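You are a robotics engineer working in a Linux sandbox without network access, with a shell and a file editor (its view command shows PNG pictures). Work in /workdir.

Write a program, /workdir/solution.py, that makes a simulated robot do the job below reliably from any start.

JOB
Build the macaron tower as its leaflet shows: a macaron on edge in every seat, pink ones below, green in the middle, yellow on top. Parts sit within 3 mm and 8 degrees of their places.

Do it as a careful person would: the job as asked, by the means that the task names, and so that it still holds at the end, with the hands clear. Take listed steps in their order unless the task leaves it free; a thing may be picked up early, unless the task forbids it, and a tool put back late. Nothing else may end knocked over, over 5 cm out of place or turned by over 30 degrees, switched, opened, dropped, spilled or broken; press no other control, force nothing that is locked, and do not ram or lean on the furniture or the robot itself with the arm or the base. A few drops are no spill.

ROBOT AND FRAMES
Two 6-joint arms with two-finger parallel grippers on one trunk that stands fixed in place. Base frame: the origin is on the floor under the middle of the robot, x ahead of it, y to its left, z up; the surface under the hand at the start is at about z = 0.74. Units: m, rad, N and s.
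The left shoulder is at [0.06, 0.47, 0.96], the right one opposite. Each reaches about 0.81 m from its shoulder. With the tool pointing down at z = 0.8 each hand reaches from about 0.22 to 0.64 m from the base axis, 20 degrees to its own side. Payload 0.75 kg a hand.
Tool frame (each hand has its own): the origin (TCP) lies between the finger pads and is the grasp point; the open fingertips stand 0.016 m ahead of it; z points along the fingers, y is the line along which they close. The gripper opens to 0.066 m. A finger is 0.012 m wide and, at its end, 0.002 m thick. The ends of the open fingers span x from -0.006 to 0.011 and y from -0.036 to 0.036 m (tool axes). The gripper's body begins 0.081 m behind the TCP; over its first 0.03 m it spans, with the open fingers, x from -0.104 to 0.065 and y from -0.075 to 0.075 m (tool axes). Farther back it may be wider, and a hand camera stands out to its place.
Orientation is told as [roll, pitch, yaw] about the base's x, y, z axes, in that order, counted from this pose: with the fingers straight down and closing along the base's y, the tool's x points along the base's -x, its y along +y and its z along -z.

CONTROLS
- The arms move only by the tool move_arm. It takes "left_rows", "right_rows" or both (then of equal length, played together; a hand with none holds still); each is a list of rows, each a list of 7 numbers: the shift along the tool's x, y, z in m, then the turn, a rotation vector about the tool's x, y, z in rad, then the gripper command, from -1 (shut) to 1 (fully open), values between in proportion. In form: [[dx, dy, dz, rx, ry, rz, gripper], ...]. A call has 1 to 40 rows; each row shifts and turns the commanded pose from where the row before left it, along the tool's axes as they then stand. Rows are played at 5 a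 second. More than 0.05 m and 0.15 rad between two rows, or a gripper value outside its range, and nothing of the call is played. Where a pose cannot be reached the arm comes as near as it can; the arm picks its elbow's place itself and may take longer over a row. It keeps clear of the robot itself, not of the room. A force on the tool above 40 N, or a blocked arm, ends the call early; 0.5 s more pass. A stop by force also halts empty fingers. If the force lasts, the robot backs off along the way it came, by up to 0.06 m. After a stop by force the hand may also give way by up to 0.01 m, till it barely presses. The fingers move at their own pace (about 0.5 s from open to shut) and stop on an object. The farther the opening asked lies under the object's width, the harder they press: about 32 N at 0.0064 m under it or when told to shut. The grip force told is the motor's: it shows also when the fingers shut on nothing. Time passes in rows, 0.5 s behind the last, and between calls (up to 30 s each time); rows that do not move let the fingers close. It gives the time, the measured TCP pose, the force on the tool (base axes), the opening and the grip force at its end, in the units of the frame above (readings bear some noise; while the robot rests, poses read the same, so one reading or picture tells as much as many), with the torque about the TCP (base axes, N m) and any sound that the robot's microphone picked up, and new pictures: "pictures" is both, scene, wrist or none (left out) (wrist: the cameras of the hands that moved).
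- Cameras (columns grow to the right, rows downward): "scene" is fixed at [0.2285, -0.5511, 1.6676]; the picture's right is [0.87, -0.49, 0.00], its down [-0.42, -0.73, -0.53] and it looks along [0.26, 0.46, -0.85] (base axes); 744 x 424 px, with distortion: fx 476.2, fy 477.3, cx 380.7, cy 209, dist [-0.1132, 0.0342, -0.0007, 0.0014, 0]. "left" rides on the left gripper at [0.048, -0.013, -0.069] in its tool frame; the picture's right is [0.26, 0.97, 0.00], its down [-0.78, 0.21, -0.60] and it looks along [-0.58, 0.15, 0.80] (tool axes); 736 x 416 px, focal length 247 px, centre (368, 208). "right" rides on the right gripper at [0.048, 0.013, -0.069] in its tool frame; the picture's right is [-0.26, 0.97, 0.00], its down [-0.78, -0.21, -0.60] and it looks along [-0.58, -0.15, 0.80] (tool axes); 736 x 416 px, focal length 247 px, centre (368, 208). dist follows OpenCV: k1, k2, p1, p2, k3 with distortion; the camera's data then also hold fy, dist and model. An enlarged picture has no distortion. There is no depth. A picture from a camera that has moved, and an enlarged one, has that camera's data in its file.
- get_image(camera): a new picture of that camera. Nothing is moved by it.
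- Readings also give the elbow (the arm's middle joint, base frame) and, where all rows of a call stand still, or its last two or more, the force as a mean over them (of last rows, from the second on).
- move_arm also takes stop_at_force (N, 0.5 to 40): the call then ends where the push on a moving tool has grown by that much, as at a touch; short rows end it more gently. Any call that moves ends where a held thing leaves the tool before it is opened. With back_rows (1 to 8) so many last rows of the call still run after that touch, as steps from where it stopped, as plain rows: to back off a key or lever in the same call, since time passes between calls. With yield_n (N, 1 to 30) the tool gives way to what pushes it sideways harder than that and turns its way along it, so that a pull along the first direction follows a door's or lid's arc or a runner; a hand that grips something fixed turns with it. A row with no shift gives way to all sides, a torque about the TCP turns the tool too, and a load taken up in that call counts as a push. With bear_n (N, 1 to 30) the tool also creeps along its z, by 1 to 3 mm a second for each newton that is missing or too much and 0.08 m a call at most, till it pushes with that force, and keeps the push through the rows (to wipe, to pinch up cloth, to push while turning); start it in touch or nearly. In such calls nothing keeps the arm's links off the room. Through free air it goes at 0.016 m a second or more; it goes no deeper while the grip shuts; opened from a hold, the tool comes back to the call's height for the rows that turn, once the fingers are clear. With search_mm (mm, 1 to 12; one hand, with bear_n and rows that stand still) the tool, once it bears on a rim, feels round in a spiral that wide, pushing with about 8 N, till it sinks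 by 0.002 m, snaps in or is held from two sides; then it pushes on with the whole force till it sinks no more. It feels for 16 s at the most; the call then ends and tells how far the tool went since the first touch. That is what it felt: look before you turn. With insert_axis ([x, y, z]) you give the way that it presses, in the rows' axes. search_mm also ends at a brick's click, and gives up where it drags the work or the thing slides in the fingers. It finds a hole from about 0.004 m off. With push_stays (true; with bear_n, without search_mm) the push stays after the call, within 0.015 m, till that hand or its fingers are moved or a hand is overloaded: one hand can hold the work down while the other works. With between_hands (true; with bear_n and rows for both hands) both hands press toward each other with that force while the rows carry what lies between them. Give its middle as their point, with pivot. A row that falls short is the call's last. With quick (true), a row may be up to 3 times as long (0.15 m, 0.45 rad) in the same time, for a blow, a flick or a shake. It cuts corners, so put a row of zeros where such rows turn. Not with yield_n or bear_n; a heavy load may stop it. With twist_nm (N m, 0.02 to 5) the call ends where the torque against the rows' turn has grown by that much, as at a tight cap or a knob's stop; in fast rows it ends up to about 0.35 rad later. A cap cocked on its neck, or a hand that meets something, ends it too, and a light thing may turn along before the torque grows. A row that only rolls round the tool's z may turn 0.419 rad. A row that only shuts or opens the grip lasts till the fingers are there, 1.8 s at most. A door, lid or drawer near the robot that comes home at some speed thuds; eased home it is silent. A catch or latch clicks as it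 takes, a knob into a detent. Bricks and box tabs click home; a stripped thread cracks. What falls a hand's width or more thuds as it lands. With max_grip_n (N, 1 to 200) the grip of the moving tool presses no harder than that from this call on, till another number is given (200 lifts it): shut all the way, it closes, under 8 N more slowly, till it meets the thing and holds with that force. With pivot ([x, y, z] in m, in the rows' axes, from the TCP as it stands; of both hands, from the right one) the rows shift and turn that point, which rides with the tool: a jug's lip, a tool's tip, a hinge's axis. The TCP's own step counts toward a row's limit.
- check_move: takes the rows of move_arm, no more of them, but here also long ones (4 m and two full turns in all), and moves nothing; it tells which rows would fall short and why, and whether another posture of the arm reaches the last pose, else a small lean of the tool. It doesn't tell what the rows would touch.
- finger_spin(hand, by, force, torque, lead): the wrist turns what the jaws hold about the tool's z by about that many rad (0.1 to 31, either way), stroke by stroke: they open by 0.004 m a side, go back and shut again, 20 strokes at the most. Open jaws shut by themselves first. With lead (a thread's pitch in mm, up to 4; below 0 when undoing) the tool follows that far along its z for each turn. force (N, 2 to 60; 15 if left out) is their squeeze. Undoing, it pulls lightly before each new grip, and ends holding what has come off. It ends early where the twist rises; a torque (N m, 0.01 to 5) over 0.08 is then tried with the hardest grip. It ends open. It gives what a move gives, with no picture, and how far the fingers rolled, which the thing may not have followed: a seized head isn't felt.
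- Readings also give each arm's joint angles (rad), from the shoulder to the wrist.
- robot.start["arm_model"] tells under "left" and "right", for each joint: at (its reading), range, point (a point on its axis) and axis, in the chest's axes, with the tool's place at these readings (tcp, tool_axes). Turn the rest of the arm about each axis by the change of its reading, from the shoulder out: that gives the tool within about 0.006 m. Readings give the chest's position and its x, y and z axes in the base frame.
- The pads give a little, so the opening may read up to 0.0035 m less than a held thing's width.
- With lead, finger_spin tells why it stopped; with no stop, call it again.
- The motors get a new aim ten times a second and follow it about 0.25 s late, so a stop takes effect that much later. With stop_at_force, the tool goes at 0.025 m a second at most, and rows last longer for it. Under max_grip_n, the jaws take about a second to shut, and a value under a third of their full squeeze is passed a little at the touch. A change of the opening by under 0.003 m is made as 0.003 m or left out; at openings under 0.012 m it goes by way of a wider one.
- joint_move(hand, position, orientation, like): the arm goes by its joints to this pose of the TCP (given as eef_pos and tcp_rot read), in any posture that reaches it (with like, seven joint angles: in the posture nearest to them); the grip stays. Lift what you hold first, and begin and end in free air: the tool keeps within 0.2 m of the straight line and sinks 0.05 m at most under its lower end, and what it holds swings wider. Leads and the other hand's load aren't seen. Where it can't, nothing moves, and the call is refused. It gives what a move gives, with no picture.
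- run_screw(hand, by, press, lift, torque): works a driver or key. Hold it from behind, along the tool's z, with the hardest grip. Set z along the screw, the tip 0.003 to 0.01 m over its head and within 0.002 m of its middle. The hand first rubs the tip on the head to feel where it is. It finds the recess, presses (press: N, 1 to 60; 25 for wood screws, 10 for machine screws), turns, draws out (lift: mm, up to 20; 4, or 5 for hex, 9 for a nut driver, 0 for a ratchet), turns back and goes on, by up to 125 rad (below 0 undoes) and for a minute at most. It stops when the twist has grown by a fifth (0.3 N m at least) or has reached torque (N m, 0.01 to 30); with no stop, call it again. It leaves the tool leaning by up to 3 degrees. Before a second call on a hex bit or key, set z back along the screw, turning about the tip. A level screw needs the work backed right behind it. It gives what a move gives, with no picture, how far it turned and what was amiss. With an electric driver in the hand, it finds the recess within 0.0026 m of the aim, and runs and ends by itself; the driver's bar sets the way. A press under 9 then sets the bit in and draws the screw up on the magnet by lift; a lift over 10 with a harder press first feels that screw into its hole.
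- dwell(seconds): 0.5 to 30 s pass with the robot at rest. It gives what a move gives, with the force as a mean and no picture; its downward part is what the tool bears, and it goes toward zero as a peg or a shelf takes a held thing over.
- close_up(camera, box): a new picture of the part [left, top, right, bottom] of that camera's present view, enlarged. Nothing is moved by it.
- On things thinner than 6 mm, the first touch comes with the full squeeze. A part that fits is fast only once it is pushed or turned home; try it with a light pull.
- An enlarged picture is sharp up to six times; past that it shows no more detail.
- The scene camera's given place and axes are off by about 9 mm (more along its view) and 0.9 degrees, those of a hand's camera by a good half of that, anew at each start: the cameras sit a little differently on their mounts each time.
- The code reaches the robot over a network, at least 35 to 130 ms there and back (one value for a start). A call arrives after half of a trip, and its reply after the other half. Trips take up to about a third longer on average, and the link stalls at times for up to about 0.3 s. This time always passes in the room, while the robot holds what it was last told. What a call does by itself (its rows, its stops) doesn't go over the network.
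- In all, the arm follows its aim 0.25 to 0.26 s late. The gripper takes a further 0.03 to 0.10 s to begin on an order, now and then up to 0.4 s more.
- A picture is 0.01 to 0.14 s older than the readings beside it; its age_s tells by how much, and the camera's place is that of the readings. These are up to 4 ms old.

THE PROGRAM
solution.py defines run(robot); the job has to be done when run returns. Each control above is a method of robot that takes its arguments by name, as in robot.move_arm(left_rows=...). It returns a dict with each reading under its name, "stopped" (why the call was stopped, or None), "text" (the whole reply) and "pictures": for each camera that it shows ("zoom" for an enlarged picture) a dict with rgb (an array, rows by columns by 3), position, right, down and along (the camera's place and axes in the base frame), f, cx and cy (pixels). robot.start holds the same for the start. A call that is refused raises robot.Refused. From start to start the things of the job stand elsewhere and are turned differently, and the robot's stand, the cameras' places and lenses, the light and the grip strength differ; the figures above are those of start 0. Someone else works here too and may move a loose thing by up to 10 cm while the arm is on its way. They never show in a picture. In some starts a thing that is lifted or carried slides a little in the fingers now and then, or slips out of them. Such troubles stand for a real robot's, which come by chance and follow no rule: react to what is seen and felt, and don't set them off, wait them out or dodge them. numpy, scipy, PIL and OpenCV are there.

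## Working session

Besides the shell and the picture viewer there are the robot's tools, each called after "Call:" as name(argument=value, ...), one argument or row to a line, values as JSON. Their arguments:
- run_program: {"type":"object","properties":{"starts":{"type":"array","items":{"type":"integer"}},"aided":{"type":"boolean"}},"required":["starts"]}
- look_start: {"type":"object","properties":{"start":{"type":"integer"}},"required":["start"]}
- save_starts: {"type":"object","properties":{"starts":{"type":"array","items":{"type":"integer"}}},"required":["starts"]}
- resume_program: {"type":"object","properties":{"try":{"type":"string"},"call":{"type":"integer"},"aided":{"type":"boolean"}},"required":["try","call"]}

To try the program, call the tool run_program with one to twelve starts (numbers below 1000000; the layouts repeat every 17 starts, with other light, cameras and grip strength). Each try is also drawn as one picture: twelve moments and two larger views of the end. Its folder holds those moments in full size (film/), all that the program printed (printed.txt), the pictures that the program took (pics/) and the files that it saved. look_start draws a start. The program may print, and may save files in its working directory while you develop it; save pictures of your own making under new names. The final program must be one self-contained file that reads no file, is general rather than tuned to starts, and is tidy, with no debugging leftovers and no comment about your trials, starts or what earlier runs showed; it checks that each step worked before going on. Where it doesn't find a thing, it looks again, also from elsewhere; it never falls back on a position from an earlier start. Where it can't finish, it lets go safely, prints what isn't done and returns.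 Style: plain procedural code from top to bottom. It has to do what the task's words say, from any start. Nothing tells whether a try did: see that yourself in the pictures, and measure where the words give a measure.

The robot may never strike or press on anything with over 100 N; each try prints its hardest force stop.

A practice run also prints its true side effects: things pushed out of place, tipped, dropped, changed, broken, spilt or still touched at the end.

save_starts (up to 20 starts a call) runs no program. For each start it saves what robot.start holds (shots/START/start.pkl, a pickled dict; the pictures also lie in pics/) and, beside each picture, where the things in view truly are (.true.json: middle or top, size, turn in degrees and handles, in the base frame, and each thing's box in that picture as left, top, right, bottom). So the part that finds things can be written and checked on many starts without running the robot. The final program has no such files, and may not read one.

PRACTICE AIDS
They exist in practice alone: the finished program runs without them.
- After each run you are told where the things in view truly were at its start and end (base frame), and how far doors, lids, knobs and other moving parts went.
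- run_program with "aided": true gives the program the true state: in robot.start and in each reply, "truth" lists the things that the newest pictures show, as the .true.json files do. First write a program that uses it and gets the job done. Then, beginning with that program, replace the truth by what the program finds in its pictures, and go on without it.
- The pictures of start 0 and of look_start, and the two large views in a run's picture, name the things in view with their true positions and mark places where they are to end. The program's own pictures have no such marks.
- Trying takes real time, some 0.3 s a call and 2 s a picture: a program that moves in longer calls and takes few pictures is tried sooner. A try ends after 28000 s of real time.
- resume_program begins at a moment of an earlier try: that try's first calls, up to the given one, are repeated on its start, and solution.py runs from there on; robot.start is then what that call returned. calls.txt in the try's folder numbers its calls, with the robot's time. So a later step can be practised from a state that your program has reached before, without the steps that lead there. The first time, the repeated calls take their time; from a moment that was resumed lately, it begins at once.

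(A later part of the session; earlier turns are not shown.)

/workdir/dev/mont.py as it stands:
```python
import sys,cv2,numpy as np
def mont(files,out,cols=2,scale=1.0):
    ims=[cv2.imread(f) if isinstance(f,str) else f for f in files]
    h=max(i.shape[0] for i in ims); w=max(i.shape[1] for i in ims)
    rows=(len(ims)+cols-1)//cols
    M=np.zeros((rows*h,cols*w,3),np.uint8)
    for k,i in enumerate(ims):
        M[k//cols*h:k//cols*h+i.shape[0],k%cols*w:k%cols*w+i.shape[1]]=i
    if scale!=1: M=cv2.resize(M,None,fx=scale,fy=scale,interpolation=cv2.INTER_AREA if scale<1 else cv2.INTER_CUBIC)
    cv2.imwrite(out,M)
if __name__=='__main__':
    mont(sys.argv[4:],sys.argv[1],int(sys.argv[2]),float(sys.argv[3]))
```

```bash
cd /workdir && ls && wc -l src/*.py dev/*.py
```

```text
dev
pics
runs
shots
solution.py
src
start0
   53 src/10_math.py
  147 src/20_solids.py
   45 src/25_search.py
   57 src/30_parts.py
   80 src/40_arm.py
   23 dev/an6.py
   44 dev/ba.py
   14 dev/ba2.py
   14 dev/ba3.py
   21 dev/ba4.py
   46 dev/balib.py
   18 dev/common.py
   15 dev/e1.py
   28 dev/e2.py
   31 dev/e3.py
   16 dev/e4.py
   25 dev/e5.py
   25 dev/e6.py
   21 dev/fin0.py
   27 dev/fin1.py
   27 dev/fin2.py
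   28 dev/fin3.py
   15 dev/fin4.py
   32 dev/fit0.py
   62 dev/lib0.py
   12 dev/mont.py
  926 total
```

```bash
cd /workdir && cat src/10_math.py src/20_solids.py src/25_search.py
```

```text
import cv2
import numpy as np
from scipy.spatial import ConvexHull
from scipy.spatial.transform import Rotation

MM = 0.001
DEG = np.pi / 180


# ---------------------------------------------------------------- poses (4 x 4 matrices)

def pose(shift=(0, 0, 0), turn=(0, 0, 0)):
    T = np.eye(4)
    T[:3, :3] = Rotation.from_rotvec(np.array(turn, float)).as_matrix()
    T[:3, 3] = shift
    return T


def rot_x(angle):
    return pose(turn=(angle, 0, 0))


def rot_y(angle):
    return pose(turn=(0, angle, 0))


def rot_z(angle):
    return pose(turn=(0, 0, angle))


def inv(T):
    return np.linalg.inv(T)


def apply(T, points):
    return np.asarray(points) @ T[:3, :3].T + T[:3, 3]


def turn_of(T):
    return Rotation.from_matrix(T[:3, :3]).as_rotvec()


def yaw_of(T):
    return np.arctan2(T[1, 0] - T[0, 1], T[0, 0] + T[1, 1])


def norm(v):
    return np.linalg.norm(v, axis=-1)


def wrap(angle, period=2 * np.pi):
    return (angle + period / 2) % period - period / 2


# ---------------------------------------------------------------- shapes made of convex solids

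def lathe(profile, sides):
    """Corners of a solid of revolution about z, from (radius, height) pairs in mm."""
    a = np.arange(sides) * 2 * np.pi / sides
    return np.vstack([np.c_[r * np.cos(a), r * np.sin(a), np.full(sides, z)] for r, z in profile]) * MM


def box(x, y, z):
    return np.array([(a, b, c) for a in x for b in y for c in z]) * MM


def shape(solids, spacing=2.5 * MM, crease=35 * DEG):
    """The planes of convex solids, and points along their edges with the normals on both sides."""
    hulls, parts = [], []
    for corners in solids:
        hull = ConvexHull(corners)
        middle = corners.mean(0)
        hulls.append((np.unique(hull.equations.round(6), axis=0), middle, norm(corners - middle).max()))
        face, side = np.nonzero(hull.neighbors > np.arange(len(hull.neighbors))[:, None])
        n1, n2 = hull.equations[face, :3], hull.equations[hull.neighbors[face, side], :3]
        a, b = corners[hull.simplices[face, (side + 1) % 3]], corners[hull.simplices[face, (side + 2) % 3]]
        count = np.where((n1 * n2).sum(1) < 0.99999, np.maximum(1, np.round(norm(b - a) / spacing)), 0).astype(int)
        k = np.repeat(np.arange(len(count)), count)
        along = np.concatenate([(np.arange(n) + 0.5) / n for n in count if n])[:, None]
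        weight = np.minimum(1, norm(b - a)[k] / count[k] / spacing)
        parts.append(np.c_[a[k] + along * (b - a)[k], ((b - a) / norm(b - a)[:, None])[k], n1[k], n2[k],
                           (n1 * n2).sum(1)[k] < np.cos(crease), weight])
    return {'hulls': hulls, 'edges': np.vstack(parts)}


def hidden(points, eye, things):
    """Which points are hidden from the eye by the (shape, pose) pairs."""
    result = np.zeros(len(points), bool)
    for form, T in things:
        p, e = apply(inv(T), points), apply(inv(T), eye)
        ray = e - p
        for planes, middle, radius in form['hulls']:
            t = np.clip(((middle - p) * ray).sum(1) / (ray * ray).sum(1), 0, 1)
            k = np.nonzero((norm(p + t[:, None] * ray - middle) < radius) & ~result)[0]
            if len(k):
                slope = ray[k] @ planes[:, :3].T + 1e-12
                t = -(p[k] @ planes[:, :3].T + planes[:, 3] + 0.12 * MM) / slope
                result[k] = np.where(slope < 0, t, 0).max(1).clip(0) < np.where(slope > 0, t, 1).min(1).clip(None, 1)
    return result


def project(view, points):
    """Pixels and depths of points that are given in the frame of the view's camera pose."""
    p = apply(inv(view['pose']), points)
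    depth = p[..., 2]
    return p[..., :2] / np.maximum(depth, 0.005)[..., None] * view['f'] + view['centre'], depth


def in_picture(view, pixels, margin=2):
    height, width = view['rgb'].shape[:2]
    return ((pixels > margin) & (pixels < [width - 1 - margin, height - 1 - margin])).all(-1)


def outline(view, form, T, others=(), margin=2):
    """The edge points of a shape that the view shows: places and directions in its own frame, and weights."""
    e = form['edges']
    eye = view['pose'][:3, 3]
    ray = apply(inv(T), eye) - e[:, :3]
    front1, front2 = (ray * e[:, 6:9]).sum(1) > 0, (ray * e[:, 9:12]).sum(1) > 0
    e = e[(front1 ^ front2) | (front1 & (e[:, 12] > 0))]
    pixels, depth = project(view, apply(T, e[:, :3]))
    e = e[in_picture(view, pixels, margin) & (depth > 0.02)]
    e = e[~hidden(apply(T, e[:, :3]), eye, [(form, T), *others])]
    return e[:, :3], e[:, 3:6], e[:, 13]


def view_of(picture):
    """A picture without distortion, with its camera's pose."""
    T = np.eye(4)
    T[:3, :3] = Rotation.from_matrix(np.c_[picture['right'], picture['down'], picture['along']]).as_matrix()
    T[:3, 3] = picture['position']
    rgb, f = np.ascontiguousarray(picture['rgb']), picture['f']
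    centre = np.array([picture['cx'], picture['cy']]) - 0.5
    if picture.get('dist') is not None:
        given = np.array([[f, 0, centre[0]], [0, picture.get('fy', f), centre[1]], [0, 0, 1]])
        plain = np.array([[f, 0, centre[0]], [0, f, centre[1]], [0, 0, 1]])
        rgb = cv2.undistort(rgb, given, np.array(picture['dist'], float), None, plain)
    return {'rgb': rgb, 'pose': T, 'f': f, 'centre': centre}


def normals_of(view, points, directions):
    """Pixels of edge points, and the edges' normals in the picture."""
    pixels = project(view, points)[0]
    d = project(view, points + 0.2 * MM * directions)[0] - pixels
    return pixels, d[..., ::-1] * [-1, 1] / (norm(d)[..., None] + 1e-9)


def edges_across(view, pixels, normals, reach):
    """Offsets and strengths (0 to 1) of the picture's edges along each normal."""
    if 'smooth' not in view:
        view['smooth'] = cv2.GaussianBlur(view['rgb'].astype(np.float32), (0, 0), 0.7)
    steps = np.arange(-reach - 2, reach + 2.1, 0.5)
    profile = 0
    for aside in (-1.5, 0, 1.5):
        at = (pixels + aside * normals[:, ::-1] * [-1, 1])[:, None] + steps[:, None] * normals[:, None]
        profile = profile + cv2.remap(view['smooth'], at.astype(np.float32), None, cv2.INTER_LINEAR,
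                                      borderMode=cv2.BORDER_REPLICATE) / 3
    slope = norm(profile[:, 3:] - profile[:, :-3]) / 1.5
    before, here, after = slope[:, :-2], slope[:, 1:-1], slope[:, 2:]
    peak = (here > before) & (here >= after)
    offsets = steps[1:-4] + 0.75 + 0.25 * np.where(peak, (before - after) / (before - 2 * here + after - 1e-6), 0)
    return offsets, peak * here ** 2 / (here ** 2 + 25)


def match(offsets, strengths, width):
    """For each edge point the likeliest offset, and how well the picture bears it out."""
    liking = strengths * np.exp(-0.5 * (offsets / width) ** 2)
    best = liking.argmax(1)[:, None]
    return np.take_along_axis(offsets, best, 1)[:, 0], np.take_along_axis(liking, best, 1)[:, 0]


def stepped(T, step):
    """The pose T moved by a shift and a turn about its own axes."""
    return T @ pose(step[:3], step[3:])


def fit(views, form, T, spread, others=(), widths=(4, 3, 2, 1.5, 1.2, 1, 1)):
    """Pulls a shape's edges onto the pictures' edges; spread tells how far each of its six freedoms may go.

    Gives the pose, the share of the outline that was found, and the pose's standard deviations."""
    start, spread = T, np.array(spread, float)
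    for round_number, width in enumerate(widths):
        if round_number % 3 == 0:
            outlines = [outline(view, form, T, others) for view in views]
        A = np.diag(1 / spread ** 2)
        b = -A @ np.r_[(inv(start) @ T)[:3, 3], turn_of(inv(start) @ T)]
        found = total = 0
        for view, (points, directions, weights) in zip(views, outlines):
            if len(points) < 5:
                continue
            pixels, normals = normals_of(view, apply(T, points), directions @ T[:3, :3].T)
            offset, liking = match(*edges_across(view, pixels, normals, int(2.5 * width + 1)), width)
            J = np.array([((project(view, apply(stepped(T, step), points))[0] - pixels) * normals).sum(1)
                          for step in np.eye(6) * 1e-5]).T / 1e-5
            w = weights * liking / width ** 2
            A, b = A + J.T @ (J * w[:, None]), b + J.T @ (w * offset)
            found, total = found + (weights * liking).sum(), total + weights.sum()
        T = stepped(T, np.linalg.solve(A, b))
    return T, found / (total + 3), np.sqrt(np.diag(np.linalg.inv(A)))


def edge_maps(view, blur):
    """For six directions, how near each pixel is to an edge across that direction."""
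    grey = cv2.GaussianBlur(view['rgb'].astype(np.float32), (0, 0), 0.9)
    gx, gy = cv2.Sobel(grey, -1, 1, 0) / 8, cv2.Sobel(grey, -1, 0, 1) / 8
    whole = (gx ** 2 + gy ** 2).sum(2)
    maps = []
    for angle in np.arange(6) * np.pi / 6:
        c, s = np.cos(angle), np.sin(angle)
        part = ((gx * c + gy * s) ** 2).sum(2).astype(np.float32)
        beside = [cv2.warpAffine(part, np.array([[1, 0, k * c], [0, 1, k * s]]), part.shape[::-1]) for k in (-1, 1)]
        edge = ((part >= np.maximum(*beside)) * (part / (whole + 1e-6)) ** 4 * part / (part + 16)).astype(np.float32)
        near = np.minimum(1, cv2.GaussianBlur(edge, (0, 0), blur) * blur * 2.5)
        maps.append(near - 0.7 * cv2.GaussianBlur(near, (0, 0), 3 * blur))
    return np.array(maps)


def edge_scores(view, maps, form, T, shifts, others=()):
    """How well the outline of a shape lies on the picture's edges when it is shifted from the pose T."""
    points, directions, weights = outline(view, form, T, others, margin=-40)
    if len(points) < 10:
        return np.zeros(len(shifts))
    keep = np.searchsorted(np.cumsum(weights), np.linspace(0, weights.sum(), 302)[1:-1])
    points = apply(T, points[keep])
    normals = normals_of(view, points, directions[keep] @ T[:3, :3].T)[1]
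    direction = np.round(np.arctan2(normals[:, 1], normals[:, 0]) / (np.pi / 6)).astype(int) % 6
    pixels = project(view, points + shifts[:, None])[0]
    inside = in_picture(view, pixels)
    pixels = np.round(pixels * inside[..., None]).astype(int)
    return (maps[direction, pixels[..., 1], pixels[..., 0]] * inside).sum(1) / (0.5 * inside.sum(1) + 150)


def search(view, form, T, reach, yaws, others=(), heights=(0,), step=3 * MM, count=4):
    """The likeliest few poses of a shape that stands within reach of T, turned by one of the yaws."""
    maps = edge_maps(view, np.clip(0.5 * step * view['f'] / norm(T[:3, 3] - view['pose'][:3, 3]), 1, 6))
    line = np.arange(-reach, reach + step / 2, step)
    shifts = np.array([(x, y, z) for x in line for y in line for z in heights])
    scores = np.array([edge_scores(view, maps, form, T @ rot_z(yaw), shifts, others) for yaw in yaws])
    poses = []
    for _ in range(count):
        i, k = np.unravel_index(scores.argmax(), scores.shape)
        poses.append(pose(shifts[k]) @ T @ rot_z(yaws[i]))
        scores[np.ix_(np.abs(np.array(yaws) - yaws[i]) < 10 * DEG, norm((shifts - shifts[k])[:, :2]) < 3 * step)] = -1
    return poses
```

```bash
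cd /workdir && cat src/30_parts.py src/40_arm.py dev/common.py dev/e6.py dev/an6.py
```

```text
# ---------------------------------------------------------------- the parts (sizes in mm)

TABLE = 0.74
LEAN = 10 * DEG
MACARON_RADIUS = 20.5 * MM


def pocket(back_height):
    """A seat: x runs along it, y through the macaron's faces, z up from its floor."""
    walls = [np.array([(x, side * y, z) for x in (-20.4, 20.4)
                       for y, z in ((12.35, -3), (15.1, -3), (15.1, height), (12.35, height - 2))]) * MM
             for side, height in ((-1, back_height), (1, 10.75))]
    ends = [np.array([(side * x, y, z) for y in (-12.35, 12.35)
                      for x, z in ((9.7, 0), (9.7, -3), (20.4, -3), (20.4, 10.75))]) * MM for side in (-1, 1)]
    return walls + ends


def peg(height):
    """The three-cornered peg on a column; one of its long faces looks along x."""
    return np.vstack([apply(rot_z(k * 120 * DEG), np.array([(6 - cut, side * (5.77 - 0.577 * cut), height + z)]) * MM)
                      for cut, z in ((0, 0), (0, 9.5), (1.8, 12)) for k in range(3) for side in (-1, 1)])


def tier(name, count, first, ring, floor, radius, column, solids):
    floors = [rot_z((first + 360 * k / count - 90) * DEG) @ pose((0, ring * MM, floor * MM)) @ rot_x(LEAN)
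              for k in range(count)]
    solids = solids + [lathe([(16.1, floor - 3.3), (14, column)], 32)]
    solids += [apply(T, solid) for T in floors for solid in pocket(17.75)]
    return {'name': name, 'shape': shape(solids), 'radius': radius * MM, 'column': column * MM,
            'period': 360 / count * DEG, 'seats': [T @ pose((0, 0, MACARON_RADIUS)) for T in floors]}


BASE = tier('base', 9, 30, 82, 18.4, 107, 68,
            [lathe([(107, 0), (107, 7.7), (103, 12)], 72), lathe([(98.3, 12), (98.3, 15)], 72), peg(68)])
MIDDLE = tier('middle tier', 6, 0, 58, 6.3, 78, 56, [lathe([(78, 0), (78, 3)], 72), peg(56)])
TOP = tier('top tier', 3, 30, 36, 6.3, 57, 56,
           [lathe([(57.1, 0), (57.1, 3)], 72), lathe([(8, 56), (6, 60)], 24),
            lathe([(6, 60), (10.6, 67.7), (5.3, 77.7)], 24)])


def finger_shape(opening):
    """Both fingers in the tool frame."""
    def inner(z):
        return 0.111 * (16 - z)

    wedge = [(x, y, z) for x, outer, z in ((9.2, 1.6, 16), (-0.9, 1.6, 16), (19.7, 27.1, -39.2), (-28.8, 24.7, -58))
             for y in (inner(z), outer)]
    knuckle = [(x, y, z) for x, z in ((19.7, -39.2), (26.9, -45.3), (27.9, -49.3), (27.7, -53), (25.7, -55.8),
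                                      (21.8, -58.5), (-10, -58.5)) for y in (inner(z), 26.7)]
    root = [(x, y, z) for x in (-30, 19) for y in (8, 27) for z in (-58, -81)]
    form = shape([(np.array(solid) * MM + [0, opening / 2, 0]) * [1, side, 1]
                  for side in (1, -1) for solid in (wedge, knuckle, root)], 1.5 * MM)
    x, _, z = form['edges'][:, :3].T
    form['edges'] = form['edges'][(z > -0.036) | ((z > -0.057) & ((x > 0.0205) | (x < -0.021)))]
    return form


# ---------------------------------------------------------------- the arms

FINGERS_DOWN = rot_y(np.pi)
LOWER_LIMITS = np.array([-3.05, -1.81, 0.2, -3.05, 0.0, -3.05])
UPPER_LIMITS = np.array([3.05, 1.22, 3.1, 3.05, 2.19, 3.05])
FULL_OPENING = 0.066


def tool_pose(hand, q):
    """Forward kinematics; both arms are counted with the right arm's signs."""
    return (pose(hand['shoulder']) @ rot_z(q[0]) @ rot_y(q[1]) @ pose((0.06, 0, 0.3)) @ rot_y(q[2])
            @ pose((0, 0, 0.3)) @ rot_z(q[3]) @ rot_y(q[4]) @ rot_z(q[5]) @ pose((0, 0, 0.1997)))


def joints_for(hand, T):
    """Inverse kinematics with the elbow up; beyond the arm's length the elbow angle comes out under its limit."""
    wrist = T[:3, 3] - 0.1997 * T[:3, 2] - hand['shoulder']
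    upper, kink = np.hypot(0.06, 0.3), np.arctan2(0.06, 0.3)
    bend = np.arccos(np.clip((wrist @ wrist - upper ** 2 - 0.09) / (0.6 * upper), -1, 1))
    waist = np.arctan2(wrist[1], wrist[0])
    lift = np.arctan2(norm(wrist[:2]), wrist[2]) - np.arctan2(0.3 * np.sin(bend), upper + 0.3 * np.cos(bend)) - kink
    M = (rot_z(waist) @ rot_y(lift + bend + kink))[:3, :3].T @ T[:3, :3]
    return np.array([waist, lift, bend + kink, np.arctan2(M[1, 2], M[0, 2]), np.arccos(np.clip(M[2, 2], -1, 1)),
                     np.arctan2(M[2, 1], -M[2, 0])])


def read_pose(reply, side):
    T = np.eye(4)
    T[:3, :3] = Rotation.from_euler('xyz', reply[side + '_tcp_rot']).as_matrix()
    T[:3, 3] = reply[side + '_eef_pos']
    return T @ FINGERS_DOWN


def new_hand(robot, side):
    start = robot.start
    T = read_pose(start, side)
    return {'robot': robot, 'side': side, 'read': T, 'command': T, 'grip': 1.0, 'opening': start[side + '_opening'],
            'shoulder': np.array(start['chest position']) + start['arm_model'][side]['point'][1],
            'mount': inv(T) @ view_of(start['pictures'][side])['pose'],
            'lag': np.array([[0.005, 0.017, 0.005, 0.005, 0.006, 0.007], [-0.005, -0.005, -0.008, -0.005, -0.003, -0.007]])}


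def play(hand, poses, **options):
    """Plays the commanded poses as rows; tells whether all were played."""
    side = hand['side']
    for first in range(0, len(poses), 40):
        rows = []
        for T in poses[first:first + 40]:
            step = inv(hand['command']) @ T
            rows.append([*step[:3, 3].tolist(), *turn_of(step).tolist(), hand['grip']])
            hand['command'] = T
        reply = hand['robot'].move_arm(**{side + '_rows': rows}, **options)
        hand.update(read=read_pose(reply, side), opening=reply[side + '_opening'], reply=reply)
        if reply['stopped'] or 'out of reach' in reply['text']:
            hand['command'] = hand['read']
            return False
    return True


def rows_between(hand, q_from, q_to, pace):
    """Commanded poses along a straight line in joint space; pace 1 is the fastest that rows allow."""
    line = [tool_pose(hand, q_from + (q_to - q_from) * t) for t in np.linspace(0, 1, 9)]
    steps = [inv(a) @ b for a, b in zip(line, line[1:])]
    count = int(np.ceil(8 * max(max(norm(s[:3, 3]) / 0.046, norm(turn_of(s)) / 0.14) for s in steps) / pace + 1e-6))
    return [tool_pose(hand, q_from + (q_to - q_from) * k / count) for k in range(1, count + 1)]


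def nudge(hand, q_goal, pace=0.2):
    """One move of the joints' readings to q_goal, with each joint's lag taken up beforehand."""
    q = joints_for(hand, hand['read'])
    moving = np.abs(q_goal - q) > [0.0007, 0.0007, 0.001, 0.002, 0.002, 0.004]
    way = (q_goal > q).astype(int)
    lag = np.where(moving, hand['lag'][way, range(6)], hand['lag'].mean(0))
    poses = rows_between(hand, q - lag, q_goal - lag, pace)
    played = play(hand, poses)
    if played:
        hand['lag'][way, range(6)] += moving * (joints_for(hand, hand['read']) - q_goal)
    return played

import json,pickle,glob,sys,os,time
sys.path.insert(0,'/workdir/dev')
from mont import mont
def _load_src(upto=99):
    return ''.join(open(f).read() for f in sorted(glob.glob('/workdir/src/*.py')) if int(os.path.basename(f)[:2])<=upto)
exec(compile(_load_src(),'src','exec'),globals())
np.set_printoptions(precision=3,suppress=True,linewidth=170)
def load(f):
    f=f[:-4] if f.endswith('.png') else f
    p={k:(np.array(v) if isinstance(v,list) else v) for k,v in json.load(open(f+'.json')).items()}
    p['rgb']=cv2.imread(f+'.png')[...,::-1].copy(); return p
def draw(view,things,others=(),k=1.0,img=None,col=(0,0,255)):
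    im=cv2.resize(view['rgb'][...,::-1],None,fx=k,fy=k,interpolation=cv2.INTER_CUBIC) if img is None else img
    for i,(form,T) in enumerate(things):
        p,d,w=outline(view,form,T,[*others,*things[:i],*things[i+1:]])
        for u in (project(view,apply(T,p))[0]+0.5)*k-0.5: cv2.circle(im,(int(round(u[0])),int(round(u[1]))),1 if k>1.6 else 0,col,-1)
    return im
def six(T): return np.r_[T[:3,3]*1e3,turn_of(T)/DEG]

import pickle
def run(robot):
    H={s:new_hand(robot,s) for s in ('left','right')}; LOG=[]
    def rec(h,tag,goal=None,pic=True):
        r=robot.get_image(camera=h['side']) if pic else None
        if pic and not LOG: print(r.keys(),r['text'])
        LOG.append(dict(tag=tag,side=h['side'],read=h['read'],cmd=h['command'],goal=goal,lag=h['lag'].copy(),opening=h['opening'],pic=r and r['pictures'][h['side']],truth=r and r['truth']))
    def goto(h,T): play(h,rows_between(h,joints_for(h,h['command']),joints_for(h,T),0.9))
    B=np.array([t for t in robot.start['truth'] if t['name']=='tower base'][0]['centre'])
    goto(H['right'],pose((0.3,-0.35,1.0))@FINGERS_DOWN)
    rng=np.random.default_rng(0)
    for s in ('left','right'):
        h=H[s]; az=np.arctan2(*(B-h['shoulder'])[1::-1])
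        for k in range(10):
            while True:
                T=pose((B[0],B[1],rng.uniform(0.88,0.93)),np.r_[rng.uniform(-0.3,0.3,2),0])@rot_z(az-2.6+k*0.55)@FINGERS_DOWN@pose((0.01,rng.uniform(-0.05,0.05),0))
                q=joints_for(h,T)
                if (q>LOWER_LIMITS+0.25).all() and (q<UPPER_LIMITS-0.08).all(): break
            goto(h,T); rec(h,'big',T)
        T=pose((B[0],B[1],0.88))@rot_z(az)@FINGERS_DOWN@pose((0.02,0,0)); goto(h,T)
        for d in [(0,0,0),(0,0,0),(0,3,0),(0,3,0),(0,-2,0),(0,-2,0),(0,-3,0),(3,0,0),(2,0,0),(-2,0,0),(-3,0,0),(0,0,-3),(0,0,-3),(0,0,2),(0,0,20),(0,0,-20)]:
            T=T@pose(np.array(d)*MM); nudge(h,joints_for(h,T)); rec(h,'small %s'%(d,),T)
        goto(h,pose((0.3,0.35*(1 if s=='left' else -1),1.0))@FINGERS_DOWN)
    pickle.dump(LOG,open('log.pkl','wb'))
from common import *
run=sys.argv[1]; s=run.split('start')[1]
L=pickle.load(open(f'/workdir/runs/{run}/log.pkl','rb'))
class R: start=pickle.load(open(f'/workdir/shots/{s}/start.pkl','rb'))
H={k:new_hand(R,k) for k in ('left','right')}
for k,h in H.items():
    h['given']=h['mount']; v={**view_of(R.start['pictures'][k]),'pose':h['mount']}; F=finger_shape(0.066)
    line=np.arange(-14,14.1,1)*MM; sh=np.array([(x,y,z) for x in line for y in line for z in line])
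    T=pose(sh[edge_scores(v,edge_maps(v,3),F,np.eye(4),sh).argmax()])
    T,sc,_=fit([v],F,T,[0.005]*3+[0.006]*3,widths=(6,5,4,3,2,1.5,1,1)); h['mount']=inv(T)@h['mount']; print(six(T),sc)
out=[]
for l in L:
    h=H[l['side']]; t=[t for t in l['truth'] if t['name']=='tower base'][0]; B=pose((*t['centre'][:2],0.74))@rot_z(t['yaw']*DEG)
    v=view_of(l['pic']); read=v['pose']@inv(h['given']); v['pose']=read@h['mount']; oth=[(F,read)]
    if not l['tag'].startswith('small') or not out[-1][0].startswith('small'): c=search(v,BASE['shape'],B,0.03,np.arange(-4,5,4)*DEG,oth,heights=(-0.008,0,0.008),count=2)
    else: c=[T]
    T,sc,sd=max([fit([v],BASE['shape'],C,[0.02]*3+[0.1]*3,oth) for C in c],key=lambda r:r[1])
    true=B@inv(T)@read
    e=lambda a,b:np.r_[(a-b)[:3,3]*1e3,turn_of(a@inv(b))/DEG].round(1)
    dq=(joints_for(h,true)-joints_for(h,read))*1e3
    print(l['side'][0],l['tag'][:18].ljust(18),'%.2f'%sc,'true-read',e(true,read),'dq',dq.round().astype(int),'read-goal',six(inv(l['goal'])@l['read'])[:3].round(1) if l['tag']!='big' else '')
    out.append((l['tag'],l['side'],read,true))
pickle.dump(out,open('an6_%s.pkl'%s,'wb')); print(L[25]['lag']*1e3,L[-1]['lag']*1e3)
```

View /workdir/start0/pics/000_scene.png

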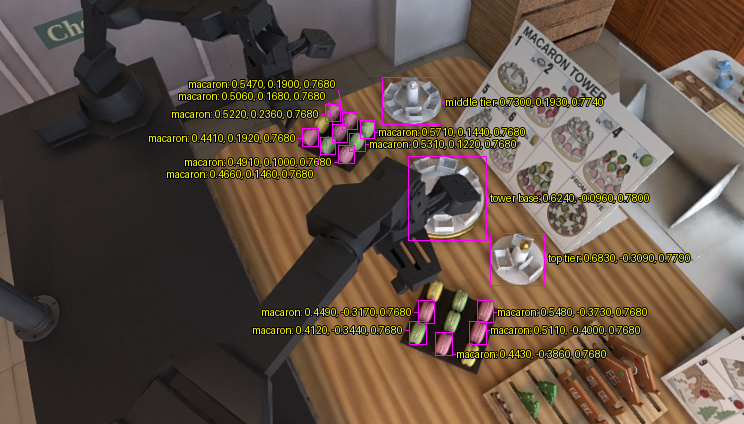

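```bash
cd /workdir && ls runs runs/005_start3/pics runs/003_start3/pics shots/3/pics && cat shots/3/pics/000_scene.true.json | head -c 1800; python3 dev/mont.py /tmp/m.png 3 0.7 shots/{0,1,2,3,4,5,6,7,8,9,10,11}/pics/000_scene.png
```

```text
runs:
002_start1
003_start3
004_start2
005_start3
006_start3
007_start3
008_start3
009_start2

runs/003_start3/pics:
000_left.json
000_left.png
000_right.json
000_right.png
000_scene.json
000_scene.png
001_zoom.json
001_zoom.png
002_zoom.json
002_zoom.png
003_zoom.json
003_zoom.png
004_zoom.json
004_zoom.png
005_zoom.json
005_zoom.png
006_zoom.json
006_zoom.png
007_zoom.json
007_zoom.png
008_zoom.json
008_zoom.png
009_zoom.json
009_zoom.png

runs/005_start3/pics:
000_left.json
000_left.png
000_right.json
000_right.png
000_scene.json
000_scene.png
001_zoom.json
001_zoom.png
002_zoom.json
002_zoom.png
003_zoom.json
003_zoom.png
004_zoom.json
004_zoom.png
005_zoom.json
005_zoom.png
006_right.json
006_right.png
007_zoom.json
007_zoom.png
008_right.json
008_right.png
009_zoom.json
009_zoom.png
010_right.json
010_right.png
012_zoom.json
012_zoom.png
013_right.json
013_right.png
014_zoom.json
014_zoom.png
015_right.json
015_right.png
017_zoom.json
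017_zoom.png
019_left.json
019_left.png
020_zoom.json
020_zoom.png
021_left.json
021_left.png
023_zoom.json
023_zoom.png
024_left.json
024_left.png
025_zoom.json
025_zoom.png
026_left.json
026_left.png
028_zoom.json
028_zoom.png
029_left.json
029_left.png
030_zoom.json
030_zoom.png
033_left.json
033_left.png
034_left.json
034_left.png
034_scene.json
034_scene.png
035_left.json
035_left.png
036_left.json
036_left.png
036_scene.json
036_scene.png
037_left.json
037_left.png
037_scene.json
037_scene.png
040_left.json
040_left.png
040_scene.json
040_scene.png
041_left.json
041_left.png
042_left.json
042_left.png
043_zoom.json
043_zoom.png

shots/3/pics:
000_left.json
000_left.png
000_left.true.json
000_right.json
000_right.png
000_right.true.json
000_scene.json
000_scene.png
000_scene.true.json
{"time_s": 0.0, "things": [{"name": "tower base", "centre": [0.512, -0.006, 0.78], "size": [0.214, 0.214, 0.08], "yaw": -116.0, "tilt": 0, "foot_top_z": [0.74, 0.82], "box": [349, 184, 458, 266]}, {"name": "middle tier", "centre": [0.744, 0.269, 0.774], "size": [0.156, 0.156, 0.068], "yaw": -1.0, "tilt": 0, "foot_top_z": [0.74, 0.808], "box": [180, 253, 270, 327]}, {"name": "top tier", "centre": [0.647, -0.24, 0.779], "size": [0.114, 0.114, 0.078], "yaw": -102.0, "tilt": 0, "foot_top_z": [0.74, 0.818], "box": [359, 121, 407, 165]}, {"name": "macaron", "centre": [0.422, 0.313, 0.768], "size": [0.041, 0.041, 0.023], "yaw": 175.0, "tilt": 90, "foot_top_z": [0.747, 0.788], "box": [372, 347, 401, 375]}, {"name": "macaron", "centre": [0.413, 0.21, 0.768], "size": [0.041, 0.041, 0.023], "yaw": 175.0, "tilt": 90, "foot_top_z": [0.747, 0.788], "box": [403, 299, 429, 325]}, {"name": "macaron", "centre": [0.463, 0.257, 0.768], "size": [0.041, 0.041, 0.023], "yaw": 175.0, "tilt": 90, "foot_top_z":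 [0.747, 0.788], "box": [362, 312, 389, 338]}, {"name": "macaron", "centre": [0.514, 0.305, 0.768], "size": [0.041, 0.041, 0.023], "yaw": 175.0, "tilt": 90, "foot_top_z": [0.747, 0.788], "box": [319, 325, 347, 351]}, {"name": "macaron", "centre": [0.509, 0.253, 0.768], "size": [0.041, 0.041, 0.023], "yaw": 175.0, "tilt": 90, "foot_top_z": [0.747, 0.788], "box": [337, 301, 363, 326]}, {"name": "macaron", "centre": [0.435, -0.268, 0.768], "size": [0.041, 0.041, 0.023], "yaw": 170.0, "tilt": 90, "foot_top_z": [0.747, 0.788], "box": [466, 144, 481, 159]}, {"name": "macaron", "centre": [0.49, -0.225, 0.768], "size": [0.041, 0.041, 0.023], "yaw": 170.0, "tilt": 90, "foot_top_z": [0.747, 0.788], "box": [436, 149, 456, 167]}, {"name": "macaron", "centre": [0.472, -0.327, 0.768], "size": [0.041, 0.
```

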